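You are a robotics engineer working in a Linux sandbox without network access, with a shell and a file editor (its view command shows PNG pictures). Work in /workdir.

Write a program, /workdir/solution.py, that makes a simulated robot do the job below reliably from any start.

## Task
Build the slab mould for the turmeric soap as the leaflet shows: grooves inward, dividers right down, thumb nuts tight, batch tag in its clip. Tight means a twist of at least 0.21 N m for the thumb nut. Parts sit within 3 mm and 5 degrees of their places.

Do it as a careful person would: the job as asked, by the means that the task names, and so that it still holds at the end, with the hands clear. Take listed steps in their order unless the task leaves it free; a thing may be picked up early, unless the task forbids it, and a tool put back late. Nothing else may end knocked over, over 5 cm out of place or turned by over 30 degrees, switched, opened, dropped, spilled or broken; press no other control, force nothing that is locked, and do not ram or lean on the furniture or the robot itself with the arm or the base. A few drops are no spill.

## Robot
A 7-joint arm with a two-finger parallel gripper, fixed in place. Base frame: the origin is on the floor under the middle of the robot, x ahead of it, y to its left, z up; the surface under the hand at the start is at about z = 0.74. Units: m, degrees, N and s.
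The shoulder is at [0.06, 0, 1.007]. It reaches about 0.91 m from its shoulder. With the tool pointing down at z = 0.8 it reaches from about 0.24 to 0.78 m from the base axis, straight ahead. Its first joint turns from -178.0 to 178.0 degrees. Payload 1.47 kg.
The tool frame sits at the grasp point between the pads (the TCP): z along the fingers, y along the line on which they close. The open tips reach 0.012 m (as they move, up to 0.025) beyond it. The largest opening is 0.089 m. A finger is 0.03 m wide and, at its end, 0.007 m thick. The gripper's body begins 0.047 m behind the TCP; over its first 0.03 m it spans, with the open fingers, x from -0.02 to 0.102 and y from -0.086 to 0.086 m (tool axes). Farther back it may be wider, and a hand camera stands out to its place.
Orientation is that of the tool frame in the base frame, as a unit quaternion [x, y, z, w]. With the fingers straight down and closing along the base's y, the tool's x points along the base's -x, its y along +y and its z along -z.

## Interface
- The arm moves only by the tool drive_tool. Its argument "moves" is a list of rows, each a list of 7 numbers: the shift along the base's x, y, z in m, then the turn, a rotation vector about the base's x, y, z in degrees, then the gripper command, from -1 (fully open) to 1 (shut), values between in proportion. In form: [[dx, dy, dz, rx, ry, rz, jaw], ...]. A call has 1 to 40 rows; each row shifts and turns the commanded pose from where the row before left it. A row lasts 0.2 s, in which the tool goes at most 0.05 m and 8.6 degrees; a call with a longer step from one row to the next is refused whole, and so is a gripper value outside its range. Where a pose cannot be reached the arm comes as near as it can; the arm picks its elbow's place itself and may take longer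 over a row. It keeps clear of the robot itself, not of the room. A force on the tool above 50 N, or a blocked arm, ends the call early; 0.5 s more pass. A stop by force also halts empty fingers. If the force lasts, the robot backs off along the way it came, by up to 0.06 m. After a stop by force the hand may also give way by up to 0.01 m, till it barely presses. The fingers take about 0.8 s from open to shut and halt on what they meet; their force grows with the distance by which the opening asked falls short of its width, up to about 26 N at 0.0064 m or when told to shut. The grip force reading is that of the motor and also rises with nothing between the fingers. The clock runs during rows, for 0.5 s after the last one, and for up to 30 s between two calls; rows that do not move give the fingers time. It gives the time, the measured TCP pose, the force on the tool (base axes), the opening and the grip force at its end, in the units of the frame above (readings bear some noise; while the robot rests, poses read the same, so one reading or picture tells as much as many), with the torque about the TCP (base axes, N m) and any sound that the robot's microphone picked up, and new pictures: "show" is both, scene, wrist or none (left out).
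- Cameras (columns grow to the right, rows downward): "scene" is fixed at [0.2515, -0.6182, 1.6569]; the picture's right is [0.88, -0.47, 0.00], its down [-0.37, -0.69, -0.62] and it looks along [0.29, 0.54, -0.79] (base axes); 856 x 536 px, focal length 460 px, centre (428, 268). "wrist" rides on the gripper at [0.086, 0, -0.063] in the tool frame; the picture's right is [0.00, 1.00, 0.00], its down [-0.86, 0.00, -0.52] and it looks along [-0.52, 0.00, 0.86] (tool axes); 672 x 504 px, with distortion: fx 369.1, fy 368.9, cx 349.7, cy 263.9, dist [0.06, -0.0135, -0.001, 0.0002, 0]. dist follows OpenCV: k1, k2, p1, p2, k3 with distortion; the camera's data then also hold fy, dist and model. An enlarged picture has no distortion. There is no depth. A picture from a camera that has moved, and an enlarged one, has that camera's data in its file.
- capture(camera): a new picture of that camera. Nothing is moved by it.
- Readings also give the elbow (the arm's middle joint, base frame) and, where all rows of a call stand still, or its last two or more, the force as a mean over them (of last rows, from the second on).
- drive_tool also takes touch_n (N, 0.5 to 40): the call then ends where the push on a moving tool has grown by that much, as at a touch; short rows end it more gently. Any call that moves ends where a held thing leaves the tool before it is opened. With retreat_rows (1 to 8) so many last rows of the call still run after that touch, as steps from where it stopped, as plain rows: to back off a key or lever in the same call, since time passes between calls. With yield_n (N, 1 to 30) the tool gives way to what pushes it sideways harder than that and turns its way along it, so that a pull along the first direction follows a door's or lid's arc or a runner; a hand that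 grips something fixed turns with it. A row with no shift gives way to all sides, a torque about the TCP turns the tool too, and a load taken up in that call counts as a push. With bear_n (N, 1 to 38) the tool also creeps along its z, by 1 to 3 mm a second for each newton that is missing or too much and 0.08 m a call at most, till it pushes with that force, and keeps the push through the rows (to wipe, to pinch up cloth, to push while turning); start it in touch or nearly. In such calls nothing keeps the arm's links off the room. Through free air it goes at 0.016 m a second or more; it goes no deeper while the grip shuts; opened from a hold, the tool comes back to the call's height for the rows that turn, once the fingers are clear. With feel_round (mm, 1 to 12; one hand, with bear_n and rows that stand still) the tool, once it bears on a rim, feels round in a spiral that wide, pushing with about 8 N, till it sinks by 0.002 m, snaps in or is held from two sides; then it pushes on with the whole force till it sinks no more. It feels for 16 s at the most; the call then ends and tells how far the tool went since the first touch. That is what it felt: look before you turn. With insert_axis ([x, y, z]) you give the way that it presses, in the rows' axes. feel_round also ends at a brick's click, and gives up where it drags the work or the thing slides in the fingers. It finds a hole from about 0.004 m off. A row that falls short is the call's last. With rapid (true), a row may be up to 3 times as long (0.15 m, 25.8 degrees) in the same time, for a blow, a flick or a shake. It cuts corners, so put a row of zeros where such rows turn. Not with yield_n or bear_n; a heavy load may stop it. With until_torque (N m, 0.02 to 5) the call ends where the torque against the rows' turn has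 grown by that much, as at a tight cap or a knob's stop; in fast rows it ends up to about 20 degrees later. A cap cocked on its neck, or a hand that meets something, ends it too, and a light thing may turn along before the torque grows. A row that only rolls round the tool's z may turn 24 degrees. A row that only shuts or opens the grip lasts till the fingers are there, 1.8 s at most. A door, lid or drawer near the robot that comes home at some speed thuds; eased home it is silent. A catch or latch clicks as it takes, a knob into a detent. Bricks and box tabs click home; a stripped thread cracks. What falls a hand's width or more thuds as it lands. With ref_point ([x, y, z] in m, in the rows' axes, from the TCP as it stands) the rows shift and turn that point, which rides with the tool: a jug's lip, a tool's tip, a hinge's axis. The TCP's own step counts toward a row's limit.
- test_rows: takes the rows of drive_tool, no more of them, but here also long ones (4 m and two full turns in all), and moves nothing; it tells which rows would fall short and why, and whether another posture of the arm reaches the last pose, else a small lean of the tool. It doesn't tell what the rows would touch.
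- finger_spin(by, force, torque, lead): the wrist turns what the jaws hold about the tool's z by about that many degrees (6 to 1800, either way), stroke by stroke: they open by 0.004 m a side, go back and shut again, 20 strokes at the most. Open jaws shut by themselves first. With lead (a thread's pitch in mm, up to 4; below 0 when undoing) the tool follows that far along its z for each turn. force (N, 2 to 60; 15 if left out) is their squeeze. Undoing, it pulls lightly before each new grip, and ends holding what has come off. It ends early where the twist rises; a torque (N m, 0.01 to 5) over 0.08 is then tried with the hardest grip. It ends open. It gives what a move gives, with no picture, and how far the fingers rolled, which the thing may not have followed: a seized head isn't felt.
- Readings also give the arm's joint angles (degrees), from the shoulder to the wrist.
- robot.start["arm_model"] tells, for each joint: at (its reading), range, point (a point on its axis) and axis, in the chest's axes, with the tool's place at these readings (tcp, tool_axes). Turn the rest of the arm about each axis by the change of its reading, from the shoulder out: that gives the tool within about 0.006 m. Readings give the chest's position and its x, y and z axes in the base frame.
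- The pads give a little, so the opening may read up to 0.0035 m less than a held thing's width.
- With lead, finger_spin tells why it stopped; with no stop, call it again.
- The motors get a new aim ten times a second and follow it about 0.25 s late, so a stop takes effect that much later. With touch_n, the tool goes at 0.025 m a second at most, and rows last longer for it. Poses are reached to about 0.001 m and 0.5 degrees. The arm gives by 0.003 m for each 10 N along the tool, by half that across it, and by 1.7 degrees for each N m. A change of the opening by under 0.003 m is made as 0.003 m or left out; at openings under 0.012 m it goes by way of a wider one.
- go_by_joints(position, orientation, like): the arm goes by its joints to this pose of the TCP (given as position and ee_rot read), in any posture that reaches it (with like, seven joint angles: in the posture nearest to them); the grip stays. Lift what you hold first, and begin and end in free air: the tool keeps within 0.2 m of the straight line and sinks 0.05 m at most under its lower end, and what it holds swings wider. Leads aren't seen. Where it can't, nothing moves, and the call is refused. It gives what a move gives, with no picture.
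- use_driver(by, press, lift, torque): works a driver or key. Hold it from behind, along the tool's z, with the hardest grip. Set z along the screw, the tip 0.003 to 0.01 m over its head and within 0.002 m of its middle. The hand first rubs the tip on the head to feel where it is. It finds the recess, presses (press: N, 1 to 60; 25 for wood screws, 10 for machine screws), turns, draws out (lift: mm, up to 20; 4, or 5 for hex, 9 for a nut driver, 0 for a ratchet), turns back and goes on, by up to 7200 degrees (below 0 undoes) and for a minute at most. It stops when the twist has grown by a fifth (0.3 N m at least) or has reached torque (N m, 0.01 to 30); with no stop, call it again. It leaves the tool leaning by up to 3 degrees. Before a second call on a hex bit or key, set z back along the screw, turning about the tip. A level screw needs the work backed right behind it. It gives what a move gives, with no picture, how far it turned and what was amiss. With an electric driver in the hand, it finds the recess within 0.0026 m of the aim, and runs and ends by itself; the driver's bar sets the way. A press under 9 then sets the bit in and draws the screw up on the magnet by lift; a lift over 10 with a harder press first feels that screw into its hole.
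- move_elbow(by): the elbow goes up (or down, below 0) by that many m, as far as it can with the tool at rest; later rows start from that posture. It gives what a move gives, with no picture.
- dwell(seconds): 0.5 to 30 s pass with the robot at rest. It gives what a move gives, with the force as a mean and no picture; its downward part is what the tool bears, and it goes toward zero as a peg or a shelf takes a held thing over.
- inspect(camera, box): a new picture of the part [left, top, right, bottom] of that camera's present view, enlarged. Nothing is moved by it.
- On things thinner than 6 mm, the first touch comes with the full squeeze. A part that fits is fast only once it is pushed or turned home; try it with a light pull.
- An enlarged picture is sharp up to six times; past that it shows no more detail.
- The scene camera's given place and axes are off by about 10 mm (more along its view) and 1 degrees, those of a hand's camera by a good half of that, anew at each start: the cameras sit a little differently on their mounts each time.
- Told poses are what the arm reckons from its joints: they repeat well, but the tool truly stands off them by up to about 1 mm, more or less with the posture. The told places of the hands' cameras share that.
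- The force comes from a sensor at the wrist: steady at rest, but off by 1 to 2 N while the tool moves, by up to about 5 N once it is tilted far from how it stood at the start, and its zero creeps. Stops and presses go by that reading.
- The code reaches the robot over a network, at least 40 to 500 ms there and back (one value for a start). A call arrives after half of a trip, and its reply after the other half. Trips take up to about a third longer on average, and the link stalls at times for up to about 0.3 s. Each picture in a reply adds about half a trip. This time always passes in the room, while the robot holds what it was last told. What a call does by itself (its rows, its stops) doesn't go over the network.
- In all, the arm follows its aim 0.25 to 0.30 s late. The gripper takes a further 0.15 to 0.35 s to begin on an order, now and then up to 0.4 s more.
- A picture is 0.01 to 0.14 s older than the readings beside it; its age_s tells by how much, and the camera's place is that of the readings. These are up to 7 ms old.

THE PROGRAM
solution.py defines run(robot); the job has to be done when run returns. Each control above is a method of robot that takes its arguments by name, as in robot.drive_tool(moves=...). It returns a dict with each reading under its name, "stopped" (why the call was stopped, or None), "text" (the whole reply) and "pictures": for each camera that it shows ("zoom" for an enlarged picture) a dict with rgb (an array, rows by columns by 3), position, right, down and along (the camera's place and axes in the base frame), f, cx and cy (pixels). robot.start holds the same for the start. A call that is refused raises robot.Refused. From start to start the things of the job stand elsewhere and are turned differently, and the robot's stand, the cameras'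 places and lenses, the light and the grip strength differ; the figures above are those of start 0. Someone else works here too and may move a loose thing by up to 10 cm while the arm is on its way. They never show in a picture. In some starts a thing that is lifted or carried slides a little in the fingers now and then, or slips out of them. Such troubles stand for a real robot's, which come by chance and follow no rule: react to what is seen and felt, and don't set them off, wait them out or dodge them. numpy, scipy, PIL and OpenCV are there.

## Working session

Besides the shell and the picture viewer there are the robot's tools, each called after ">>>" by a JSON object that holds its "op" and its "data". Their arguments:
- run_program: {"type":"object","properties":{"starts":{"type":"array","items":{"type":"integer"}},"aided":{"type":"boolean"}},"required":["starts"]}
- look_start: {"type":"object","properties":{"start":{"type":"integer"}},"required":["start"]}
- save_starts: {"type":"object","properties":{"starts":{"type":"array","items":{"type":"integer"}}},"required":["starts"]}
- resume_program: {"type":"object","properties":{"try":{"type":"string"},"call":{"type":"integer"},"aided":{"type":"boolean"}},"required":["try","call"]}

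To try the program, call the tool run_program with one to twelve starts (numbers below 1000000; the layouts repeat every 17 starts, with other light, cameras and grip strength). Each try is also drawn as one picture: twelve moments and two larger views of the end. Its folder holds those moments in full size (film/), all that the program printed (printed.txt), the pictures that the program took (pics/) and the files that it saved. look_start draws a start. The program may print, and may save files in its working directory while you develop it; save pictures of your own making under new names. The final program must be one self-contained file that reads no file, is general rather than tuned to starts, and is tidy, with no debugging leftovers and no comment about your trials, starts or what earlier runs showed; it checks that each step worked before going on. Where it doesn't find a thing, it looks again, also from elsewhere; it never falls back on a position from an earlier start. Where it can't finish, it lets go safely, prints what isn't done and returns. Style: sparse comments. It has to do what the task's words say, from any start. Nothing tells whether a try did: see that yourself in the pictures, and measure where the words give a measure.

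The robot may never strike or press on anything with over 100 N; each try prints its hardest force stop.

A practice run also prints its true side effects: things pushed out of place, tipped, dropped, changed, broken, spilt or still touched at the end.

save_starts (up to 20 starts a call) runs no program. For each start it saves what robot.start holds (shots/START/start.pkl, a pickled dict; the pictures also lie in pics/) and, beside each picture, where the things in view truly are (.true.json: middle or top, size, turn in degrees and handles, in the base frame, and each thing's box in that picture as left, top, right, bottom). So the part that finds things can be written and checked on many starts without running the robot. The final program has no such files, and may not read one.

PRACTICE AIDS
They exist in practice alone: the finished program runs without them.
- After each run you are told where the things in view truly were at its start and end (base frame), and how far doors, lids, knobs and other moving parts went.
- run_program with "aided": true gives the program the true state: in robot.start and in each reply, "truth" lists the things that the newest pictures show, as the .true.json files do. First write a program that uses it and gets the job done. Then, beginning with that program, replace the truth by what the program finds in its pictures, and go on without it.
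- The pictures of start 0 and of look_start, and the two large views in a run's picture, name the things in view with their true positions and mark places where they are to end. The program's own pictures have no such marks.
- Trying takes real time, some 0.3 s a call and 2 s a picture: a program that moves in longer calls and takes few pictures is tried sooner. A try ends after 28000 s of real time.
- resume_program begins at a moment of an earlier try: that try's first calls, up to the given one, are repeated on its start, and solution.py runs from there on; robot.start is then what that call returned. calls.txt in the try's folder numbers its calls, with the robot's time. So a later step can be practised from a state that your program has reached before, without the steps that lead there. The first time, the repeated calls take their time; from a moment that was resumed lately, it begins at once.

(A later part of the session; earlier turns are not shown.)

```bash
cd /workdir && cat src/e_find.py src/f_plan.py
```

```text
# ---------------------------------------------------------------- finding the parts

TABLE = 0.74
COLOUR = {"clamp bar": "brown", "cross divider": "blue", "long divider": "white", "long wall": "wood",
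          "short wall": "wood", "batch tag": "yellow", "thumb nut": "dark"}
TURNED_OVER = pose(R=rot(EX, np.pi))
HALF_TURN = pose(R=rot(EZ, np.pi))
END_OVER_END = pose(R=rot(EY, np.pi))
CREDIBLE, SURE = 0.65, 0.83


def ramp(x, zero, one):
    return np.clip((x - zero) / (one - zero), 0, 1)


def colour_cast(views):
    pixels = np.log(np.vstack([view.rgb[:300:4, ::4].reshape(-1, 3) for view in views]) + 4.0)
    return np.median(pixels - pixels[:, 1:2], axis=0)


def colour_mask(view, colour):
    """How much each pixel has the colour; not a number where the hand hides it."""
    hidden = view.covered(view.tool, gripper_boxes(view.opening), 0.002)
    if view.masks is None:
        logs = (np.log(cv2.GaussianBlur(view.rgb.astype(np.float32), (3, 3), 0.7) + 4) - view.lens.cast).astype(np.float32)
        red, blue, light = logs[..., 0] - logs[..., 1], logs[..., 2] - logs[..., 1], logs.mean(-1)
        coarse = (np.where(hidden, np.median(light[~hidden]), light)[::4, ::4] * 44).astype(np.uint8)
        light = light - cv2.resize(cv2.medianBlur(coarse, 41).astype(np.float32) / 44, light.shape[::-1])
        warm = ramp(red + 0.35 * blue, 0.055, 0.085)
        masks = {"wood": warm * ramp(red + blue, 0.05, 0.0) * ramp(blue, -0.8, -0.65),
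                 "brown": warm * ramp(red + blue, 0.0, 0.05),
                 "blue": ramp(blue - red, 0.25, 0.4),
                 "yellow": ramp(blue, -0.65, -0.8),
                 "white": ramp(np.hypot(red, blue), 0.13, 0.08) * ramp(light, 0.05, 0.2),
                 "dark": ramp(np.hypot(red, blue - 0.03), 0.17, 0.11) * ramp(light, -0.3, -0.55)}
        view.masks = {name: (mask * 255).astype(np.uint8) for name, mask in masks.items()}
    return np.where(hidden, np.float32(np.nan), view.masks[colour] / np.float32(255))


class Plan:
    """A level grid of places, onto which pictures are laid."""
    CELL = 0.0015

    def __init__(self, frame, low, high):
        xs, ys = (np.arange(lo, hi, self.CELL) for lo, hi in zip(low, high))
        self.frame, self.low = frame, np.array(low)
        self.size = len(xs), len(ys)

    def layers(self, views, images, z):
        """What each image shows at the height z; not a number where it shows nothing."""
        cells = np.array([(0, 0), (1, 0), (1, 1), (0, 1)]) * self.size
        corners = np.array([self.place(cell, 0, z)[:3, 3] for cell in cells])
        layers = []
        for view, image in zip(views, images):
            seen = apply(inv(view.camera), corners) @ np.array([[view.f, 0, 0], [0, view.f, 0], [*view.centre, 1]])
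            H = np.linalg.lstsq(np.c_[cells, np.ones(4)], seen, rcond=None)[0].T
            layer = cv2.warpPerspective(image, H, self.size, flags=cv2.INTER_LINEAR | cv2.WARP_INVERSE_MAP, borderValue=np.nan)
            layer[np.add.outer(H[2, 1] * np.arange(self.size[1]), H[2, 0] * np.arange(self.size[0])) < -H[2, 2]] = np.nan
            layers.append(layer)
        return np.array(layers)

    def section(self, views, images, z):
        """The cut at the height z through what has the colour: the least and the mean of what the views show."""
        layers = self.layers(views, images, z)
        seen = (~np.isnan(layers)).sum(0, dtype=np.float32)
        return np.nan_to_num([np.fmin.reduce(layers), np.nansum(layers, 0) / np.maximum(seen, 1)]) * (seen >= min(2, len(views)))

    def place(self, cell, yaw, z):
        T = self.frame @ pose([*(self.low + np.array(cell) * self.CELL), 0], rot(EZ, yaw))
        T[2, 3] = z
        return T

    def matches(self, image, rectangles, z, least, yaws=range(0, 180, 2)):
        """Poses at which a weighted sum of means over rectangles (weight, length, width) peaks, the best first."""
        rows, columns = np.nonzero(image > 0.5)
        if not len(rows):
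            return []
        centre = np.array([columns.min() + columns.max(), rows.min() + rows.max()]) / 2
        side = int(np.hypot(np.ptp(columns), np.ptp(rows))) + 60
        peaks = []
        for yaw in np.radians(yaws):
            R = rot(EZ, yaw)[:2, :2]
            back = np.c_[R, centre - R @ [side / 2, side / 2]]
            turned = cv2.warpAffine(image, back, (side, side), flags=cv2.INTER_LINEAR | cv2.WARP_INVERSE_MAP)
            score = sum(weight * cv2.blur(turned, tuple(int(s / self.CELL) | 1 for s in size))
                        for weight, *size in rectangles)
            for _ in range(8):
                _, best, _, (x, y) = cv2.minMaxLoc(score)
                if best < least:
                    break
                peaks.append((best, self.place(back @ [x, y, 1], yaw, z)))
                dx, dy = (int(s / self.CELL * 0.7) + 6 for s in rectangles[0][1:])
                score[max(0, y - dy):y + dy, max(0, x - dx):x + dx] = 0
        return [T for _, T in sorted(peaks, key=lambda peak: -peak[0])]


def band(inner, outer):
    """The rectangles whose sum is the mean between an inner and an outer one."""
    a, b = np.prod(inner), np.prod(outer)
    return [(b / (b - a), *outer), (-a / (b - a), *inner)]


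def minus(rectangles):
    return [(-weight, *size) for weight, *size in rectangles]


def find_base(views):
    """The base as a wooden frame round its liner, with the clip on the robot's side."""
    plan = Plan(np.eye(4), (0.1, -0.6), (0.95, 0.75))
    images = [colour_mask(view, "wood") + colour_mask(view, "brown") for view in views]
    layers = plan.layers(views, images, TABLE + 0.02)
    image = (np.nansum(layers, 0) / np.maximum(1, (~np.isnan(layers)).sum(0))).astype(np.float32)
    frame = band((0.22, 0.16), (0.32, 0.24)) + minus(band((0.33, 0.25), (0.36, 0.28))) + [(-0.3, 0.2, 0.14)]
    for T in plan.matches(image, frame, TABLE + 0.02, 0.3):
        return T if T[:2, 1] @ T[:2, 3] > 0 else T @ HALF_TURN
    return None


def unexplained(view, colour, known):
    """The colour's mask; not a number where the hand, a known part or the shade in the mould may account for the pixel."""
    image = colour_mask(view, colour)
    if colour == "dark" and any(part.place is not None for part in known):
        image[view.covered(known[0].T, np.array([[SHEET[0], SHEET[2] + 0.05 * EZ]]), 0)] = np.nan
    for part in known:
        cover = view.covered(part.T, part.shape.hull, 0.0015)
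        if part.kind == "base":
            liner = view.covered(part.T, np.array([[SHEET[0] - MM * EZ, SHEET[2]]]) * 0.96, 0)
            own = {"wood": cover & ~liner, "brown": cover & ~liner, "white": cover}.get(colour, False)
            image[own & (image > 0.3)] = np.nan
        else:
            image[cover & ((image < 0.5) | (colour == COLOUR.get(part.kind, "dark")))] = np.nan
    return image


def lock_on(part, views, others, rough=1.0):
    """Fits a roughly placed part in all six freedoms. Returns its support and the number of its edge points."""
    length = part.shape.half.max()
    if part.kind == "thumb nut":
        level = [Part("frame", pose(part.p)), part]
        search(level, views, others, {0: 0.008 * rough, 1: 0.008 * rough})
        search(level, views, others, {2: 0.006 * rough})
        refine([part], views, others, [3, 3, 3, 8, 8, 0], windows=(2.5, 1.5))
        search([part], views, others, {5: np.pi / 8})
    else:
        for scale in (rough, 0.5 * rough):
            search([part], views, others, {1: 0.005 * scale, 5: min(0.4, 0.005 * scale / length)})
            search([part], views, others, {2: 0.006 * scale, 4: min(0.2, 0.008 * scale / length)})
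            search([part], views, others, {0: 0.1 * length * scale + 0.003, 3: 0.1 * scale})
    turn = min(10, 0.3 / length)
    refine([part], views, others, [3, 3, 3, 5, turn, turn])
    return refine([part], views, others, [2, 2, 2, 3, turn, turn], windows=(1.5, 1.0))


def best_fit(kind, poses, views, others, rough=1.0):
    """The best of the fits from these poses, as a part with its support."""
    views = [view for view in views if view.sees(apply(poses[0], SHAPES[kind].half * [[-0.8], [0], [0.8]])).any()]
    fits = []
    for T in poses:
        part = Part(kind, T)
        part.support, count = lock_on(part, views, others, rough)
        part.support *= (count > 40) * (min(1, 0.6 + count / 550) if kind == "thumb nut" else 1)
        fits.append(((part.support - 0.6) * count ** 0.25, part))
    part = max(fits, key=lambda fit: fit[0])[1]
    if part.T[2, 2] < 0 and ("wall" in kind or "bar" in kind):
        part.T = part.T @ END_OVER_END
    if kind == "thumb nut" and part.T[2, 2] > 0.985:
        part.T = pose(part.p, rot(EZ, heading(part.T[:3, 0])))
    return part


def measure(kind, poses, views, others):
    """Like best_fit, but where the fit is poor it also tries postures and places that look alike."""
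    part = best_fit(kind, poses, views, others)
    if part.support > SURE:
        return part
    if kind == "thumb nut":
        starts = [pose(poses[0][:3, 3], rot(EZ, yaw * DEG) @ rot(EX, tilt * DEG))
                  for tilt, step in ((0, 360), (180, 360), (45, 30), (90, 30), (135, 45)) for yaw in range(0, 360, step)]
    else:
        starts = [part.T @ turn for turn in (HALF_TURN, TURNED_OVER)]
        starts += [part.T @ pose(0.004 * np.array([0, y, z])) for y, z in ((1, 1), (1, -1), (-1, 1), (-1, -1))]
    return best_fit(kind, [part.T] + starts, views, others, 0.7)


def overlaps(part, others):
    """Whether a part would take up the room of another. Over its place in the mould (others[0]) it may interlock."""
    inner = part.shape.hull + np.minimum(0.002, part.shape.half / 2) * [[1], [-1]]
    if any(norm((apply(others[0].T, place[:3, 3]) - part.p)[:2]) < 0.008 for place in PLACES[part.kind]) and part.T[2, 2] > 0.9:
        others = [other for other in others if other.kind == part.kind]
    return any(gap(part.T, inner, other.T, other.shape.hull) < -0.001 for other in others)


def upright_parts(kind, plan, views, known, floor):
    """Guesses for parts that stand at the height of floor, or on a board there."""
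    length, width, height = 2 * SHAPES[kind].half
    images = [unexplained(view, COLOUR[kind], known) for view in views]
    racked = "divider" in kind or "tag" in kind
    cut = floor + height + (0.007 if kind == "long divider" else -0.001)
    size = (0.022, 0.022) if kind == "thumb nut" else (length, width)
    outline = [(1, *size)] + minus(band(np.add(size, 0.004), np.add(size, 0.02)))
    yaws = [0] if kind == "thumb nut" else range(0, 180, 2)
    guesses = []
    for T in plan.matches(plan.section(views, images, cut)[0], outline, floor + height / 2 + 0.004 * (1 + racked), 0.35, yaws):
        guess = Part(kind, T)
        if all(gap(T, guess.shape.hull, other.T, other.shape.hull) > -0.002 * (kind == "clamp bar") + 0.003 * racked
               for other in guesses) and len(guesses) < 8:
            guesses.append(guess)
    return guesses


def surface(shape, rng, n=360):
    """Points on a shape's hull, their normals and the area that each stands for."""
    points, normals, areas = [], [], []
    total = sum(2 * (hi - lo).prod() * (1 / (hi - lo)).sum() for lo, hi in shape.hull)
    for lo, hi in shape.hull:
        for axis, side in np.ndindex(3, 2):
            area = (hi - lo).prod() / (hi - lo)[axis]
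            P = rng.uniform(lo, hi, (int(n * area / total) + 4, 3))
            P[:, axis] = (lo, hi)[side][axis]
            points.append(P)
            normals += [np.eye(3)[axis] * (2 * side - 1)] * len(P)
            areas += [area / len(P)] * len(P)
    return np.vstack(points), np.array(normals), np.array(areas)


def cover_colour(kind, start, views, images):
    """The pose near start at which the part's outline covers the most of its colour and the least else."""
    rng = np.random.default_rng(0)
    P, N, areas = surface(SHAPES[kind], rng)
    worth = [np.pad(np.nan_to_num(2 * image - 1), 1) for image in images]
    mean = np.zeros(6)
    spread = np.diag(np.square([0.008 + 0.15 * SHAPES[kind].half[0], 0.008, 0.012, 0.45, 0.12, 0.08]))
    for _ in range(12):
        tries = rng.multivariate_normal(mean, spread, 200)
        R = start[:3, :3] @ Rotation.from_euler("xyz", tries[:, 3:]).as_matrix()
        points = P @ R.transpose(0, 2, 1) + (start[:3, 3] + tries[:, :3] @ start[:3, :3].T)[:, None]
        normals = N @ R.transpose(0, 2, 1)
        score = -np.maximum(0, TABLE - 0.001 - points[..., 2].min(1)) * 30
        for view, image in zip(views, worth):
            ray = view.camera[:3, 3] - points
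            x, y = np.moveaxis(np.clip(np.rint(view.project(points)) + 1, 0, view.size + 1).astype(int), -1, 0)
            score = score + (np.maximum(0, (normals * ray).sum(2)) / norm(ray, axis=2) ** 3 * image[y, x]) @ areas
        elite = tries[np.argsort(score)[-25:]]
        mean, spread = elite.mean(0), 0.75 * np.cov(elite.T) + 0.25 * spread
    return start @ pose(mean[:3], Rotation.from_euler("xyz", mean[3:]).as_matrix()), np.sort(score)[-25:].mean()


def fallen_parts(kind, plan, views, known):
    """Fits in any posture, one by one, to the patches of a kind's colour that nothing known accounts for."""
    shape = SHAPES[kind]
    images = [unexplained(view, COLOUR[kind], known) for view in views]
    patches = []
    for z in TABLE + np.array([0.01, 0.025, 0.05, 0.075, 0.1]):
        least, mean = plan.section(views, images, z)
        solid = cv2.morphologyEx(((least > 0.5) | (mean > 0.75)).astype(np.uint8), cv2.MORPH_OPEN, np.ones((3, 3)))
        count, labels, stats, _ = cv2.connectedComponentsWithStats(cv2.morphologyEx(solid, cv2.MORPH_CLOSE, np.ones((7, 7))))
        for k in range(1, count):
            size = stats[k, cv2.CC_STAT_AREA] * plan.CELL ** 2 / (4 * np.sort(shape.half)[1:].prod())
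            if 0.12 < size < 2.5:
                cells = np.argwhere(labels == k)[:, ::-1]
                axis = np.linalg.eigh(np.cov(cells.T))[1][:, 1]
                patches.append((abs(np.log(size)), plan.place(cells.mean(0), heading(axis), z)))
    tried = []
    for _, T in sorted(patches, key=lambda patch: patch[0]):
        if len(tried) == 5 or any(norm((T[:3, 3] - p) * [1, 1, 0.7]) < 0.025 for p in tried):
            continue
        tried.append(T[:3, 3])
        near = [k for k, view in enumerate(views) if view.sees(apply(T, shape.half * [[-0.5], [0], [0.5]])).any()]
        near_views, near_images = [views[k] for k in near], [images[k] for k in near]
        nut = kind == "thumb nut"
        turns = product(range(0, 360, 90) if kind == "batch tag" else [0], [0] if nut else (0, 45, 90, 135))
        covers = [cover_colour(kind, T @ pose(R=rot(EZ, yaw * DEG) @ rot(EX, roll * DEG)), near_views, near_images)
                  for yaw, roll in turns]
        covers.sort(key=lambda cover: -cover[1])
        starts = [pose(covers[0][0][:3, 3])] if nut else [cover @ flip for cover, _ in covers[:2] for flip in (np.eye(4), TURNED_OVER)]
        part = measure(kind, starts, near_views, known)
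        log('    fallen?', kind, part.p * 1e3, part.T[2, :3], round(part.support, 2))  # dev
        yield part


def find_parts(views, mould, wanted, earlier=()):
    """The loose parts that the views show; wanted tells how many of each kind there are, earlier where some were."""
    plan = Plan(mould[0].T, (-0.72, -0.24), (0.72, 0.3))
    fits, found = [], []

    def missing(kind):
        return wanted[kind] - sum(part.kind == kind for part in found)

    def accept(new, least=SURE - 0.05):
        fits.extend(new)
        for part in sorted(fits, key=lambda part: -part.support):
            if part.support > least and missing(part.kind) and not overlaps(part, mould + found):
                found.append(part)

    accept([best_fit(part.kind, [part.T], views, mould + [other for other in earlier if norm(other.p - part.p) > 0.01], 0.5)
            for part in earlier])
    for floor in (TABLE, TABLE + 0.066)[:1 + (len(mould) > 2)]:
        for kind in filter(missing, COLOUR):
            guesses = upright_parts(kind, plan, views, mould + found, floor)
            accept([measure(kind, [guess.T] + [guess.T @ HALF_TURN] * ("wall" in kind), views,
                            mould + found + [other for other in guesses if other is not guess]) for guess in guesses])
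    for kind in filter(missing, COLOUR):
        for part in fallen_parts(kind, plan, views, mould + found):
            accept([part])
            if not missing(kind):
                break
    accept([], CREDIBLE)
    # Parts that hide each other are made out better once the others are known.
    accept([best_fit(part.kind, [part.T], views, mould + found) for part in earlier
            if missing(part.kind) and not overlaps(part, mould + found)], CREDIBLE)
    return found


# ---------------------------------------------------------------- places and grips

ACROSS = rot(EZ, np.pi / 2)
PLACES = {
    "long wall": [pose([0, 0.0884, 0.025], rot(EZ, np.pi)), pose([0, -0.0884, 0.025])],
    "short wall": [pose([0.114, 0, 0.025], ACROSS), pose([-0.114, 0, 0.025], ACROSS.T)],
    "long divider": [pose([0, y * MM, 0.025]) for y in (27, -27)],
    "cross divider": [pose([x * MM, 0, 0.025], ACROSS) for x in CROSSINGS],
    "clamp bar": [pose([x * MM, 0, 0.056], ACROSS) for x in (-134, 134)],
    "thumb nut": [pose(p + 0.0705 * EZ) for p in STUDS],
    "batch tag": [pose([0, -0.11, 0.041])],
}
ENTRY = {"long wall": 0.073, "short wall": 0.05, "long divider": 0.05, "cross divider": 0.05,
         "clamp bar": 0.023, "thumb nut": 0.011, "batch tag": 0.0136}
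GUIDED = ("short wall", "long divider", "cross divider")
RACK_BLOCKS = {"long wall": 0.095, "short wall": 0.055, "long divider": 0.09, "cross divider": 0.055, "batch tag": 0.0}
DEPTHS = {"clamp bar": (10,), "thumb nut": (13,), "batch tag": (28, 20)}
PITCHES = (0, 10, -10, 20, -20, 28, -28, 36, -36, 45, -45)
TRAY = TABLE + 0.008


class Grip:
    """A way to hold a part: the tool's pose G in the part's frame."""

    def __init__(self, G, width, cost, spare=0.014):
        self.G, self.width, self.cost = G, width, cost
        self.opening = width + spare
        self.path = [G]

    def turned(self, turn):
        self.G, self.path = turn @ self.G, [turn @ G for G in self.path]
        return self


def grip_from(side, height, width, yaw, pitch, depth, offset, cost, spare=0.014):
    """Fingers down onto the face that the rotation side turns up, their lowest corner depth below it."""
    R, corner = hand(yaw * DEG, pitch * DEG), 0.015 * abs(np.sin(pitch * DEG))
    tip = np.array([offset, 0, height - depth + corner]) + R[:, 2] * [1, 1, 0] * max(0.0, depth - corner) / 2
    G = pose(R=side) @ pose(tip - R[:, 2] * tip_reach(width), R)
    return Grip(G, width, cost + 3 * abs(pitch * DEG) + 25 * abs(offset), spare)


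def offsets(part):
    """Places along a part at which it can be held without tilting."""
    limit = {"thumb nut": 0, "batch tag": 0, "long wall": 0.03}.get(part.kind, 0.045)
    return sorted({s * x for x in np.arange(0, limit + 1e-6, 0.015) for s in (1, -1)})


def top_grips(part):
    """Grips from the top, by the thickness, with which a part can be put in."""
    half, nut = part.shape.half, part.kind == "thumb nut"
    ways = product(range(0, 360, 45 if nut else 180), [0] if nut else PITCHES,
                   enumerate(DEPTHS.get(part.kind, (36, 28, 18))), offsets(part), (0.014, 0.007))
    return [grip_from(np.eye(3), half[2], 2 * half[1], yaw, pitch, depth * MM, offset, 0.4 * rank + (spare < 0.01), spare)
            for yaw, pitch, (rank, depth), offset, spare in ways]


def tipped(part, angle, side):
    """The turn that tips a part's top toward its +y, about its bottom edge on the given side."""
    return about(part.shape.half * [0, side, -1], rot(EX, -angle * DEG))


def leaning_grips(part):
    """Grips on a standing wall with the hand aslant: the wall tips toward it as the fingers shut."""
    grips = []
    for angle, yaw, pitch in product((8, -8, 15, -15), (0, 180), PITCHES):
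        half = part.shape.half
        grip = grip_from(np.eye(3), half[2], 2 * half[1], yaw, pitch, 0.028, 0, 1.5 + abs(angle) / 8, 0.036)
        grip.path = [tipped(part, angle, np.sign(angle)) @ grip.G]
        grips.append(grip)
    return grips


def flat_grips(part):
    """Grips across a plate that lies on its face."""
    half, up = part.shape.half, np.sign(part.T[2, 1])
    side, middle = rot(EX, -up * np.pi / 2), 0.0
    if part.kind == "batch tag":
        side, middle = np.array([EZ, np.cross(up * EY, EZ), up * EY]).T, 0.022
    pitches, depth = (PITCHES, 2 * half[1] - 0.002) if half[1] > 0.003 else (PITCHES[:3], 2 * half[1] + 0.002)
    return [grip_from(side, half[1], 0.05, yaw, pitch, depth - 0.0015 * narrow, offset + middle, narrow, 0.014 - 0.008 * narrow)
            for yaw, pitch, offset, narrow in product((0, 180), pitches, offsets(part), (0, 1))]


def lever_grips(part):
    """Grips by the thickness on a flat plate with air under its top edge: the slanting fingers pinch it and tip it up."""
    half, up = part.shape.half, np.sign(part.T[2, 1])
    corner = half * [0, -up, 1]
    grips = []
    for angle, depth, yaw, pitch in product((20, 30, 40, 46), (0.022, 0.018, 0.014), (0, 180), (0, 15, -15)):
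        sin, cos = np.sin(angle * DEG), np.cos(angle * DEG)
        raised = tipped(part, up * angle, -up)
        grip = grip_from(np.eye(3), half[2], 2 * half[1], yaw, pitch, depth, 0, angle / 20 - depth * 60 + 1)
        pinch = (grip.width + depth * sin) / cos
        grip.opening = pinch + 0.008
        back = tip_reach(grip.width) - tip_reach(pinch)
        under = corner - apply(raised, corner) + up * raised[:3, 1] * ((pinch - grip.width) / 2 - 0.001)
        grip.path = [shifted(raised @ grip.G, under) @ pose(back * EZ), raised @ grip.G]
        if (depth + grip.width * sin) / cos < 0.045:
            grips.append(grip)
    return grips


def upright_frame(part):
    """The turn after which a plate's higher long edge counts as its top."""
    return TURNED_OVER if part.T[2, 2] < 0 else np.eye(4)


def edge_grips(part):
    """Grips on a plate's higher long edge that do for moving it about: also shallow ones, and ones on its very ends."""
    half, turn = part.shape.half, upright_frame(part)
    ends = [] if part.kind in ("long wall", "batch tag") else [s * (half[0] - x) for s in (1, -1) for x in (0.012, 0.004, -0.002)]
    ways = product((0, 180), PITCHES[:7], ((0.028, 0), (0.018, 0.5), (0.011, 1.5)), offsets(part) + ends,
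                   ((0.014, 0), (0.007, 0.7), (0.003, 2)))
    grips = [grip_from(np.eye(3), half[2], 2 * half[1], yaw, pitch, depth, offset, shallow + narrow, spare)
             for yaw, pitch, (depth, shallow), offset, (spare, narrow) in ways]
    if abs(part.T[2, 1]) > 0.3:
        grips += lever_grips(Part(part.kind, part.T @ turn))
    return [grip.turned(turn) for grip in grips]


def nut_turn(part, hinge, tilt, stations):
    """Grips and goals that turn a nut about a level hinge until it has the given tilt, just above one of the stations."""
    turn, height = np.arccos(np.clip(part.T[2, 2], -1, 1)) - tilt, 0.020 if tilt else 0.0125
    later_up, grips = rot(hinge, -turn) @ EZ, []
    for yaw, pitch in product(heading(hinge) + np.radians([90, -90]), np.radians([*PITCHES, 54, 62])):
        R = hand(yaw, pitch)
        tip = R[:, 2] * 0.007
        for up, floor in ((EZ, part.p[2] - lowest(part.T, part.shape.boxes) - 0.0005), (later_up, height)):
            tip = tip + up * max(0, 0.015 * abs(R[:, 0] @ up) - floor - tip @ up)
        cost = 5 * (pitch ** 2 + np.arccos(np.clip(-R[:, 2] @ later_up, -1, 1)) ** 2)
        grips.append(Grip(inv(part.T) @ pose(part.p + tip - R[:, 2] * tip_reach(0.028), R), 0.028, cost))
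    turned = pose(height * EZ, rot(EZ, np.pi / 2 - heading(hinge)) @ rot(hinge, turn) @ part.T[:3, :3])
    return grips, [(cost, T @ turned) for cost, T in stations], np.eye(4)


def lowest(T, boxes):
    return (apply(T, boxes.mean(1))[:, 2] - (boxes[:, 1] - boxes[:, 0]) / 2 @ np.abs(T[2, :3])).min()


def shelves(part, mould):
    """Poses on the half-built mould, in its frame, at which a flat plate has air under its top edge."""
    kind, half = part.kind, part.shape.half
    flat = rot(EX, np.sign(part.T[2, 1]) * np.pi / 2)
    if kind == "batch tag":
        return [pose([s * 0.130, y, 0.062 + half[1]], rot(EZ, yaw) @ flat) for s in (-1, 1) for y in (0, 0.02, -0.02)
                for yaw in (np.pi / 2, -np.pi / 2) if (rot(EZ, yaw) @ flat)[0, 2] * s > 0]
    lines = [(np.array([0, 0, 0.05]), EY)]
    if "wall" in kind:
        lines = []
        for wall in (other for other in mould if other.kind == "long wall"):
            low, middle = (-0.12, 0.105) if kind == "long wall" else (-0.052, half[0])
            side = np.array([1, np.sign(wall.place[1, 3]), 1])
            slope = unit(np.array([0, 0.0794 - low, 0.05]))
            lines.append(((low * EY + slope * middle) * side, slope * side))
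    poses = []
    for (middle, slope), x, way in product(lines, np.arange(-6, 7) * 0.011, (1, -1)):
        along = slope * way
        face = np.cross(EX, slope * np.sign(slope[1]))
        poses.append(pose(middle + x * EX + face * half[1], np.array([along, np.cross(face, along), face]).T @ flat))
    return poses


def furniture(site):
    """The leaflet behind the base, and the room's wall at the bench's end."""
    return [Part("leaflet", site @ pose([0, 0.17, -0.02], rot(EX, -20 * DEG)), blocks([[(-0.25, 0, 0), (0.25, 0.1, 0.35)]])),
            Part("bench end", site, blocks([[(-1.0, -0.3, -0.02), (-0.63, 0.5, 0.8)]]))]


def racks(parts):
    """The blocks between which parts stand on the boards."""
    found = []
    for part in parts:
        if part.kind in RACK_BLOCKS and part.T[2, 2] > 0.999 and lowest(part.T, part.shape.hull) > TABLE + 0.005:
            x, (_, y, z) = RACK_BLOCKS[part.kind], part.shape.half
            pairs = [[(s * x - 0.009, -y - 0.008, -z), (s * x + 0.009, y + 0.008, 0.016 - z)] for s in (-1, 1)]
            found.append(Part("rack", part.T, blocks(pairs)))
    return found
```

```bash
cd /workdir && cat src/g_job.py; sed -n 1,230p src/h_build.py
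```

```text
# ---------------------------------------------------------------- the job

CLEAR = TABLE + 0.125
TORQUES = (0.32,) * 4 + (0.28,) * 2 + (0.24,) * 4
BENCH_CORNER = np.array([-0.53, -0.13])
THREAD = 0.008
FIT = 0.0028
SLOT_THROAT = 0.0221
SLIDES = (0.0, 0.008, 0.016, 0.024)
CLOSE = ((-0.08, -0.03, 50), (0.08, -0.03, -50), (0, 0.03, 0))
SWEEP = [((0, -0.06, 0.38), (0, -0.06, 0), 0)] + [
    ((side * x, y, z), (side * to_x, to_y, 0), side * yaw) for side in (-1, 1) for x, y, z, to_x, to_y, yaw in
    ((0.19, -0.07, 0.36, 0.30, -0.06, 0), (0.20, -0.17, 0.35, 0.20, -0.19, 0), (0.36, -0.17, 0.33, 0.36, -0.19, -35),
     (0.47, -0.07, 0.36, 0.44, -0.08, 0), (0.35, 0.03, 0.37, 0.37, 0.02, 0))]


class Job:
    def __init__(self, robot):
        self.robot, self.arm, self.lens = robot, Arm(robot), Lens()
        self.base = self.site = None
        self.mould, self.loose, self.room, self.failed = [], [], [], []
        self.held = self.grip = self.taken_at = self.lost_at = None

    @property
    def parts(self):
        return self.mould + self.loose

    def free_places(self, kind):
        return [place for place in PLACES[kind]
                if not any(part.kind == kind and norm(part.place[:3, 3] - place[:3, 3]) < 0.01 for part in self.mould)]

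    def placings(self, kind):
        """The free places with every turn in which a part may sit there, each with a cost."""
        count = 1 if "wall" in kind else 8 if kind == "thumb nut" else 2
        return [(0.6 * rank * (kind == "long wall"), place @ pose(R=rot(EZ, 2 * np.pi * k / count)))
                for rank, place in enumerate(self.free_places(kind)) for k in range(count)]

    # ------------------------------------------------------------ moving about

    def raised(self, T):
        low = lowest(T, hand_boxes(self.arm.opening))
        if self.held:
            low = min(low, lowest(T @ inv(self.grip.G), self.held.shape.hull))
        return self.arm.within_reach(shifted(T, max(0, CLEAR - low) * EZ))

    def off_furniture(self, T):
        for thing, away in zip(self.room, (-EY, EX)):
            while gap(T, hand_boxes(0.005), thing.T, thing.shape.hull) < 0.005:
                T = shifted(T, self.site[:3, :3] @ away * 0.005)
        return T

    def travel(self, T):
        """Goes to T, or to above it, at a height that clears everything."""
        arm = self.arm
        for _ in range(3):
            start, end = self.raised(arm.aim), self.raised(T)
            stop = arm.move(start, *[self.raised(P) for P in arm.line(start, end, 0.034, 7 * DEG)], step=0.045, turn=8.4 * DEG, rest=2)
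            self.check_hold()
            if not stop and apart(arm.T, end) < 0.006:
                arm.elbow_up()
                return self.check_hold()
            log('   travel short', mm(inv(end) @ arm.T), arm.reply['joint angles'])  # dev
            arm.aim = arm.T
            ease = np.sign(0.42 - arm.stretch(arm.aim)) * unit(arm.aim[:3, 3] * [1, 1, 0])
            arm.move(self.raised(shifted(arm.aim, 0.1 * EZ + 0.07 * ease)))
            arm.unwind()
            arm.elbow_up()
        raise (Trouble if self.held else Surprise)("the arm does not get to its place")

    def check_hold(self):
        if self.held and self.arm.opening < min(self.grip.width - 0.002, 0.8 * self.grip.width):
            log('   DROPPED', self.arm.T[:3, 3] * 1e3)  # dev
            self.held, self.lost_at = None, self.arm.T[:3, 3]
            raise Surprise("the part slipped out")

    def creep(self, T, touch=6.0, step=0.005):
        """Moves to T until it touches something; returns how far it is left from T."""
        stop = self.arm.move(T, step=step, touch_n=touch, rest=1)
        self.check_hold()
        return norm(self.arm.T[:3, 3] - T[:3, 3]) + 1e-6 if stop else 0.0

    def release(self):
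        """Takes the push off what is held, lets go and draws back."""
        arm = self.arm
        arm.shift((arm.T[2, 3] - arm.aim[2, 3]) * EZ, rest=3)
        self.held = None
        arm.grip(self.grip.width + 0.008)
        self.withdraw()

    def withdraw(self):
        self.arm.move(self.arm.within_reach(self.arm.aim @ pose(-0.055 * EZ)), step=0.015)

    # ------------------------------------------------------------ looking

    def look(self):
        picture = self.robot.inspect(camera="wrist", box=[0, 0, 672, 504])
        keep(self, picture)  # dev
        if self.held:
            self.held.T = self.arm.T @ inv(self.grip.G)
        return View(picture["pictures"]["zoom"], self.arm.T, self.arm.opening, self.lens)

    def peer(self, eye, target, yaw=0, frame=None):
        """A picture from eye toward target, both in the base's frame, from as near as the arm gets."""
        frame = self.base.T if frame is None else frame
        eye, target = apply(frame, [eye, target])
        for _ in range(3):
            along = unit(target - eye)
            down = unit(np.cross(along, rot(EZ, yaw * DEG) @ frame[:3, 0]))
            T = pose(eye, np.array([np.cross(down, along), down, along]).T) @ inv(CAMERA)
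            T = self.arm.within_reach(self.off_furniture(T), 0.04)
            eye = apply(T, CAMERA[:3, 3])
        self.arm.jaw = jaw_for(0.005)
        with suppress(Surprise):
            self.travel(T)
        self.arm.rest(2)
        return self.look()

    def search_base(self):
        views = []
        for bearing in np.radians([-35, 10, 55, 100, -80]):
            self.travel(pose(self.arm.shoulder * [1, 1, 0] + rot(EZ, bearing) @ [0.42, 0, 1.15], hand(bearing, 40 * DEG)))
            self.arm.rest(2)
            views.append(self.look())
            if len(views) >= 3:
                if self.base is None:
                    self.lens.cast = colour_cast(views)
                T = find_base(views)
                if T is not None:
                    return T
        raise Trouble("the mould base is not to be seen")

    def begin(self):
        """Finds the base, and with its liner the true seat of the camera."""
        arm = self.arm
        arm.jaw = jaw_for(0.005)
        arm.shift(max(0, 1.1 - arm.aim[2, 3]) * EZ)
        arm.unwind()
        arm.elbow_up()
        for _ in range(3):
            self.lens.seat = np.eye(4)
            T = self.search_base()
            self.base = Part("base", T)
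            views = [self.peer(eye, (0, -0.01, 0), yaw) for eye, yaw in
                     (((0.11, -0.04, 0.22), -100), ((0.1, 0.03, 0.25), -20), ((0, 0, 0.3), 0),
                      ((-0.1, 0.03, 0.25), 20), ((-0.11, -0.04, 0.22), 100))]
            for windows in ((16, 12, 10, 8), (10, 8, 6, 5), (4, 3, 2.5), (2.5, 1.5, 1, 1)):
                support = calibrate(self.lens, self.base, [], views, windows)
            log('cal %.2f' % support, 'seat', mm(self.lens.seat), 'base', mm(inv(T) @ self.base.T))  # dev
            if support > 0.8:
                self.mould = [self.base, Part("clip", self.base.T)]
                self.site, self.room, self.lens.blur = self.base.T, furniture(self.base.T), blur_of(self.base, views)
                return views
        raise Trouble("the mould base cannot be measured")

    def track_mould(self, views, span=0.004):
        """Follows the mould by small moves; tells whether the views bear it out."""
        before = [part.T for part in self.mould]
        others = self.parts + [self.held] * bool(self.held)
        search(self.mould, views, others, {0: span, 1: span})
        if span > 0.005:
            for spans in ({0: 0.004, 5: 0.04}, {1: 0.004, 5: 0.02}, {0: 0.003, 1: 0.003}):
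                search(self.mould, views, others, spans)
        support, count = refine(self.mould, views, others, [2, 2, 0.5, 0.03, 0.03, 0.5])
        log('   mould %.2f %d' % (support, count), mm(inv(before[0]) @ self.base.T))  # dev
        if support > 0.62 and count > 15:
            return True
        for part, T in zip(self.mould, before):
            part.T = T
        return False

    def overview(self):
        """A picture of the whole mould, wherever it has got to."""
        for _ in range(3):
            view = self.peer((0, -0.02, 0.29), (0, -0.045, 0))
            if self.track_mould([view]) or self.track_mould([view], 0.015):
                return view
            nudge(self.mould, untwist(inv(self.base.T) @ self.search_base()))
        raise Trouble("the mould is not to be made out")

    def survey(self, kind, first=()):
        """Finds all loose parts anew, and looks closer until those of this kind are among them.

        With the first views of the base, the camera's seat is fitted once more to all that is found.
        """
        earlier, self.loose = self.loose, []
        wanted = {name: len(self.free_places(name)) for name in PLACES}
        views = [self.overview()] + [self.peer(*sight, frame=self.site) for sight in SWEEP]
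        if first:
            earlier = find_parts(views, self.mould, wanted)
            calibrate(self.lens, self.base, earlier, first + views, (2.5, 1.5, 1.5, 1, 1))
            self.mould[1].T = self.base.T
        else:
            earlier += [Part(kind, shifted(self.base.T @ place, z * EZ)) for place in self.free_places(kind) for z in (0, 0.006)]
        spots = [apply(self.site, [x, y, 0]) for x in (0.33, -0.38, 0) for y in (-0.12, 0.06)]
        if self.lost_at is not None:
            spots.insert(0, np.r_[self.lost_at[:2], self.site[2, 3]])
        studied = []
        for _ in range(12):
            earlier = self.loose = find_parts(views, self.mould, wanted, earlier)
            own = [part for part in self.loose if part.kind == kind]
            doubts = [part.p for part in own if part.support < SURE]
            if sum(part.support > SURE - 0.05 for part in own) < wanted[kind]:
                doubts += spots
            doubts = [p for p in doubts if all(norm((p - other)[:2]) > 0.05 for other in studied)]
            if not doubts:
                break
            studied.append(doubts[0])
            views += self.study(doubts[0], 0.25)
        self.lost_at = None
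        if first:
            self.room += racks(self.loose)
        log('survey', ' '.join('%s%s%.0f' % (p.kind[0], p.kind.split()[1][0], p.support * 100) for p in self.loose), len(views), 'seat', mm(self.lens.seat), usage())  # dev

    def study(self, p, height=0.22):
        """Three close pictures of a spot."""
        spot = apply(inv(self.site), p)
        return [self.peer(spot + [x, y, height], spot - 0.02 * EY, yaw, self.site) for x, y, yaw in CLOSE]

    def examine(self, kind, T):
        """Measures a loose part that is at about T from close by, and lists it."""
        part = measure(kind, [T], self.study(T[:3, 3]), self.parts)
        log('   examined %.2f' % part.support, mm(inv(T) @ part.T), part.T[2, :3] * 100)  # dev
        if part.support < CREDIBLE:
            self.lost_at = T[:3, 3]
            raise Surprise(f"the {kind} is not where it was thought to be")
        part.examined = True
        self.loose.append(part)

    def locate(self, part):
        """Checks from above that a part is still where it was, and corrects its place."""
        view, before = self.look(), part.T
        group = [Part("frame", pose(part.p, rot(EZ, heading(part.T[:3, 0])))), part]
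        if part.shape.half[0] > 0.05:
            search(group, [view], self.parts, {1: 0.006, 5: 0.03})
            search(group, [view], self.parts, {0: 0.006, 2: 0.003})
        else:
            search(group, [view], self.parts, {0: 0.006, 1: 0.006})
        support, count = refine(group, [view], self.parts, [3, 3, 0.3, 0.05, 0.05, 2])
        log('   locate %.2f %d' % (support, count), mm(inv(before) @ part.T))  # dev
        if support < 0.65 * part.support:
            raise Surprise(f"the {part.kind} has moved")

    def pads(self):
        """The level frame about whose y the held part can swing."""
        across = self.arm.T[:3, 1]
        along = unit(np.cross(across, EZ))
        return pose(apply(self.arm.T, 0.01 * EZ), np.array([along, across, np.cross(along, across)]).T)

    def measure_hold(self, view, play=0.7, slides=SLIDES):
        """Finds how the held part sits in the fingers, where it may slide or swing; play is its doubt along itself, in mm."""
        part, pads, along = self.held, self.pads(), {0: 2 * play * MM}
        tries = [(0, 0, []), (0, 0, [along]), *product(slides, [0], [[{2: 0.005}, along]])]
        # The picture does not tell the tilt of a nut, or of a divider, which is seen edge on.
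        if "divider" not in part.kind and "nut" not in part.kind:
            tries += product(slides, (0, 5, -5, 10, -10, 15, -15), [[{2: 0.005, 4: 3 * DEG}, along]])
        fits, counts = [], []
        for slide, swing, searches in tries:
            group = [Part("frame", pads), Part(part.kind, part.T)]
            nudge(group, [0, 0, -slide, 0, swing * DEG, 0])
            for spans in searches:
                search(group, [view], self.parts, spans)
            free = [k for spans in searches for k in spans]
            spread = np.array([0.7, 0.3, 0.4, 0.1, 0.2, 10 if part.kind == "thumb nut" else 0.2])
            spread[free] = np.array([play, 0, 3, 0, 1.5])[free]
            support, count = refine(group, [view], self.parts, spread)
            counts.append(count + 1)
            cost = 0.025 * len(free) + np.abs(untwist(inv(pads) @ group[0].T)) @ [5, 0, 0.7, 0, 0.6, 0]
            fits.append(((support - 0.5) * min(1, count / counts[0]) - cost, group[1].T))
        log('   in hand', np.array([fit[0] + 0.5 for fit in fits[:6]]) * 100, '%.2f' % (max(f[0] for f in fits) + 0.5), mm(inv(pads) @ max(fits, key=lambda f: f[0])[1] @ inv(part.T) @ pads))  # dev
        part.T = max(fits, key=lambda fit: fit[0])[1]
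        self.grip.G = inv(part.T) @ self.arm.T

    # ------------------------------------------------------------ planning

    def is_clear(self, T, opening, part):
        """Whether the hand at T keeps clear of the table or board, the room and all parts but this one."""
        boxes, floor = hand_boxes(opening), np.clip(lowest(part.T, part.shape.boxes), TABLE, TRAY)
        near = [other for other in self.parts if other is not part and norm(other.p - T[:3, 3]) < 0.4]
        return lowest(T, boxes) > floor - 0.003 and all(
            gap(T, boxes, other.T, other.shape.hull) > 0.0015 for other in near + self.room)

    def can_work(self, part, T, path, opening, lift):
        """Whether the hand can follow the path of a grip on the part at T, coming along its fingers, and rise by lift."""
        arm, poses = self.arm, [T @ G for G in path]
        start = poses[0]
        return (start[2, 2] < -0.3 and all(arm.reaches(P) for P in (*poses, shifted(poses[-1], lift * EZ)))
                and gap(start, hand_boxes(opening), T, part.shape.boxes) > 0.001
                and self.is_clear(start, opening, part) and self.is_clear(start @ pose(-0.035 * EZ), opening, part)
                and (abs(start[2, 1]) < 0.1 and start[2, 2] < -0.68 or arm.posture(start)[1] < 0.002))

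    def choose(self, part, grips, goals, lift):
        """The easiest grip with which the part can be taken and brought to one of the goals, and that goal's number."""
        arm, able, options = self.arm, {}, []
        for grip in grips:
            start = part.T @ grip.path[0]
            failures = sum(max(0, 1 - apart(start, T) / 0.06) for T in self.failed)
            if arm.reaches(start) and failures < 1.2:
                options += [(grip.cost + 3 * failures + cost + max(abs(arm.swivel(start)), abs(arm.swivel(T @ grip.G))), k, grip)
                            for k, (cost, T) in enumerate(goals)]
        for _, k, grip in sorted(options, key=lambda option: option[0]):
            if grip not in able:
                able[grip] = self.can_work(part, part.T, grip.path, grip.opening, min(lift, 0.03))
            if able[grip] and self.can_work(part, goals[k][1], [grip.G], grip.width + 0.008, lift):
                return grip, k
        return None

    def plan(self, part):
        """A grip and a place for a part that can be put in as it stands or lies."""
        kind, leaning = part.kind, abs(part.T[2, 1]) > 0.3 and part.kind not in ("clamp bar", "thumb nut")
        if kind == "thumb nut" and part.T[2, 2] < 0.99:
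            return None
        places = self.placings(kind)
        goals = [(cost, self.base.T @ place) for cost, place in places]
        for _ in range(1 + (leaning and "wall" in kind)):
            grips = (lever_grips(part) if leaning else []) + (self.standing_grips(part) if abs(part.T[2, 1]) < 0.85 else [])
            choice = self.choose(part, grips, goals, ENTRY[kind] + 0.03)
            if choice:
                return choice[0], places[choice[1]][1]
            if leaning and "wall" in kind:
                part.T = part.T @ END_OVER_END
        return None

    def standing_grips(self, part):
        racked = any(other.kind == "rack" and apart(other.T, part.T) < 0.005 for other in self.room)
        return top_grips(part) + (leaning_grips(part) if "wall" in part.kind and not racked else [])

    # ------------------------------------------------------------ taking and setting down

    def pick(self, part, grip, lift=0.03):
        arm = self.arm
        arm.jaw, start = jaw_for(grip.opening), part.T @ grip.path[0]
        earlier_failures, self.failed = self.failed, self.failed + [start, start @ HALF_TURN]
        self.travel(start @ pose(-0.02 * EZ))
        self.locate(part)
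        path = [part.T @ G for G in grip.path]
        near = arm.within_reach(path[0] @ pose(-0.04 * EZ))
        arm.move(self.raised(near))
        short = self.creep(near, step=0.02) or self.creep(path[0], step=0.01)
        if short > 0.008:
            self.withdraw()
            raise Surprise("the fingers met something")
        if not short and lowest(path[0], hand_boxes(grip.width)) < lowest(part.T, part.shape.hull) + 0.001 and len(path) == 1:
            short = self.creep(shifted(path[0], -0.003 * EZ), touch=3, step=0.002)
        if short:
            arm.move(shifted(arm.T, (tip_reach(grip.width) - tip_reach(grip.opening) + 0.0004) * EZ))
        arm.grip(0)
        for T in path[1:]:
            arm.move(T, step=0.002, rest=3)
        log('   gripped %.1f short %.1f' % (arm.opening * 1e3, short * 1e3))  # dev
        if abs(arm.opening - grip.width + 0.001) > min(0.004, 0.6 * grip.width):
            arm.grip(grip.opening)
            self.withdraw()
            raise Surprise(f"the fingers missed the {part.kind}")
        astray = untwist(inv(arm.T) @ path[-1])
        grip.G = grip.G @ inv(twist(astray * [1, 0, 1, 0, 1, 0]))
        self.loose.remove(part)
        self.held, self.grip, self.taken_at = part, grip, part.T
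        self.measure_hold(self.look(), 2, () if apart(grip.path[-1], grip.G) < 0.008 else (0, 0.006, -0.006))
        if lift and self.creep(shifted(arm.aim, lift * EZ), touch=12, step=0.01):
            self.release()
            raise Surprise(f"the {part.kind} is caught")
        self.failed = earlier_failures

    def set_down(self, goal, fall=np.eye(4)):
        """Lowers the held part onto whatever is under the goal, lets go, and measures it where it has fallen."""
        kind, arm = self.held.kind, self.arm
        self.travel(shifted(goal @ self.grip.G, 0.03 * EZ))
        self.creep(arm.within_reach(shifted(goal @ self.grip.G, 0.025 * EZ)), step=0.02)
        self.creep(shifted(goal @ self.grip.G, -0.012 * EZ), touch=4, step=0.003)
        sunk = min(0, (arm.T @ inv(self.grip.G))[2, 3] - goal[2, 3])
        self.release()
        self.examine(kind, shifted(goal, sunk * EZ) @ fall)

    # ------------------------------------------------------------ parts that cannot be put in as they are

    def clearances(self, part, T):
        return np.array([gap(T, part.shape.hull, other.T, other.shape.hull) for other in self.parts + self.room if other is not part])

    def is_vacant(self, part, T):
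        return self.clearances(part, T)[1:].min() > 0.003

    def shelf_goals(self, part):
        """The best places to lay a plate flat so that a finger gets under its top edge."""
        goals, levers = [], sorted(lever_grips(part), key=lambda grip: grip.cost)
        for shelf in shelves(part, self.mould):
            T = self.base.T @ shelf
            if self.is_vacant(part, shifted(T, 0.012 * EZ)) and gap(T, part.shape.hull, self.base.T, self.base.shape.hull[1:]) > 0.008:
                grip = next((grip for grip in levers if self.can_work(part, T, grip.path, grip.opening + 0.002, 0.03)), None)
                if grip:
                    goals.append((grip.cost + 3 * norm(shelf[:2, 3]), T))
        log('   shelves', len(goals))  # dev
        return sorted(goals, key=lambda goal: goal[0])[:24]

    def nut_transfers(self, part):
        """Ways to set a nut down in the middle of an emptied rack: upright, or else on its side so that it can be righted next."""
        racks_at = [rack.p * [1, 1, 0] + TRAY * EZ for rack in self.room if rack.kind == "rack" and rack.shape.hull[1, 0, 0] > 0]
        stations = [(2 * abs(norm(p[:2]) - 0.58) + 8 * max(0, 0.33 - norm(p - self.base.p)), pose(p, rot(EZ, yaw * DEG)))
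                    for p in racks_at if all(norm(p - other.p) > 0.06 for other in self.loose if other is not part)
                    for yaw in range(0, 360, 45)]
        lean, lobes = np.cross(part.T[:3, 2], EZ), [rot(EZ, heading(part.T[:3, 0]) + k * np.pi / 4) @ EX for k in range(8)]
        hinges = [unit(lean)] if norm(lean) > 0.12 else sorted(lobes, key=lambda lobe: abs(lobe @ part.p))
        ways = [nut_turn(part, hinge, 0, stations) for hinge in hinges if part.T[2, 2] > -0.2]
        if part.T[2, 2] < 0.5:
            laid = [Part(part.kind, T @ pose(0.013 * EZ, rot(EY, -np.pi / 2))) for _, T in stations]
            halfway = [station for station, nut in zip(stations, laid) if self.first_transfer(nut, [nut_turn(nut, nut.T[:3, 1], 0, stations)])]
            ways += [nut_turn(part, hinge, np.pi / 2, halfway) for hinge in hinges]
        return ways

    def transfers(self, part):
        """Ways to a better posture or place, the best first: each is grips, goals, and how the part falls when let go."""
        kind, flatness, still = part.kind, abs(part.T[2, 1]), np.eye(4)
        if kind == "thumb nut":
            return self.nut_transfers(part)
        if kind == "clamp bar":
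            side = np.sign(part.T[2, 1])
            turn = pose(R=rot(EX, -side * np.pi / 2))
            plate = Part(kind, part.T @ turn, Shape((208, 12, 34)))
            tip = turn @ tipped(plate, -45 * side, side) @ inv(turn)
            goals = [(0, self.base.T @ pose(0.056 * EZ, rot(EZ, k * np.pi / 2)) @ tip) for k in range(4)]
            return [([grip.turned(turn) for grip in edge_grips(plate)], goals, inv(tip))]
        flat = self.shelf_goals(part) if flatness > 0.7 or "wall" not in kind else []
        if "wall" in kind:
            middle = self.base.T @ pose(part.shape.half[2] * EZ)
            goals = [(0, middle), (0, middle @ HALF_TURN)] * bool(self.is_vacant(part, middle))
            ways = [(self.standing_grips(part) * bool(flatness < 0.85) + edge_grips(part), goals, still)]
        else:
            turn = upright_frame(part)
            up = np.sign((part.T @ turn)[2, 1])
            tip = turn @ tipped(part, 45 * up, -up) @ turn
            ways = [(edge_grips(part), [(cost, T @ tip) for cost, T in flat], inv(tip))]
        if flatness > 0.7:
            ways.insert(int(flatness < 0.9), (flat_grips(part), flat, still))
        return ways

    def first_transfer(self, part, ways):
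        for grips, goals, fall in ways:
            choice = self.choose(part, grips, goals, 0.03)
            if choice:
                return choice[0], goals[choice[1]][1], fall
        return None

    def finger_on(self, part, step):
```

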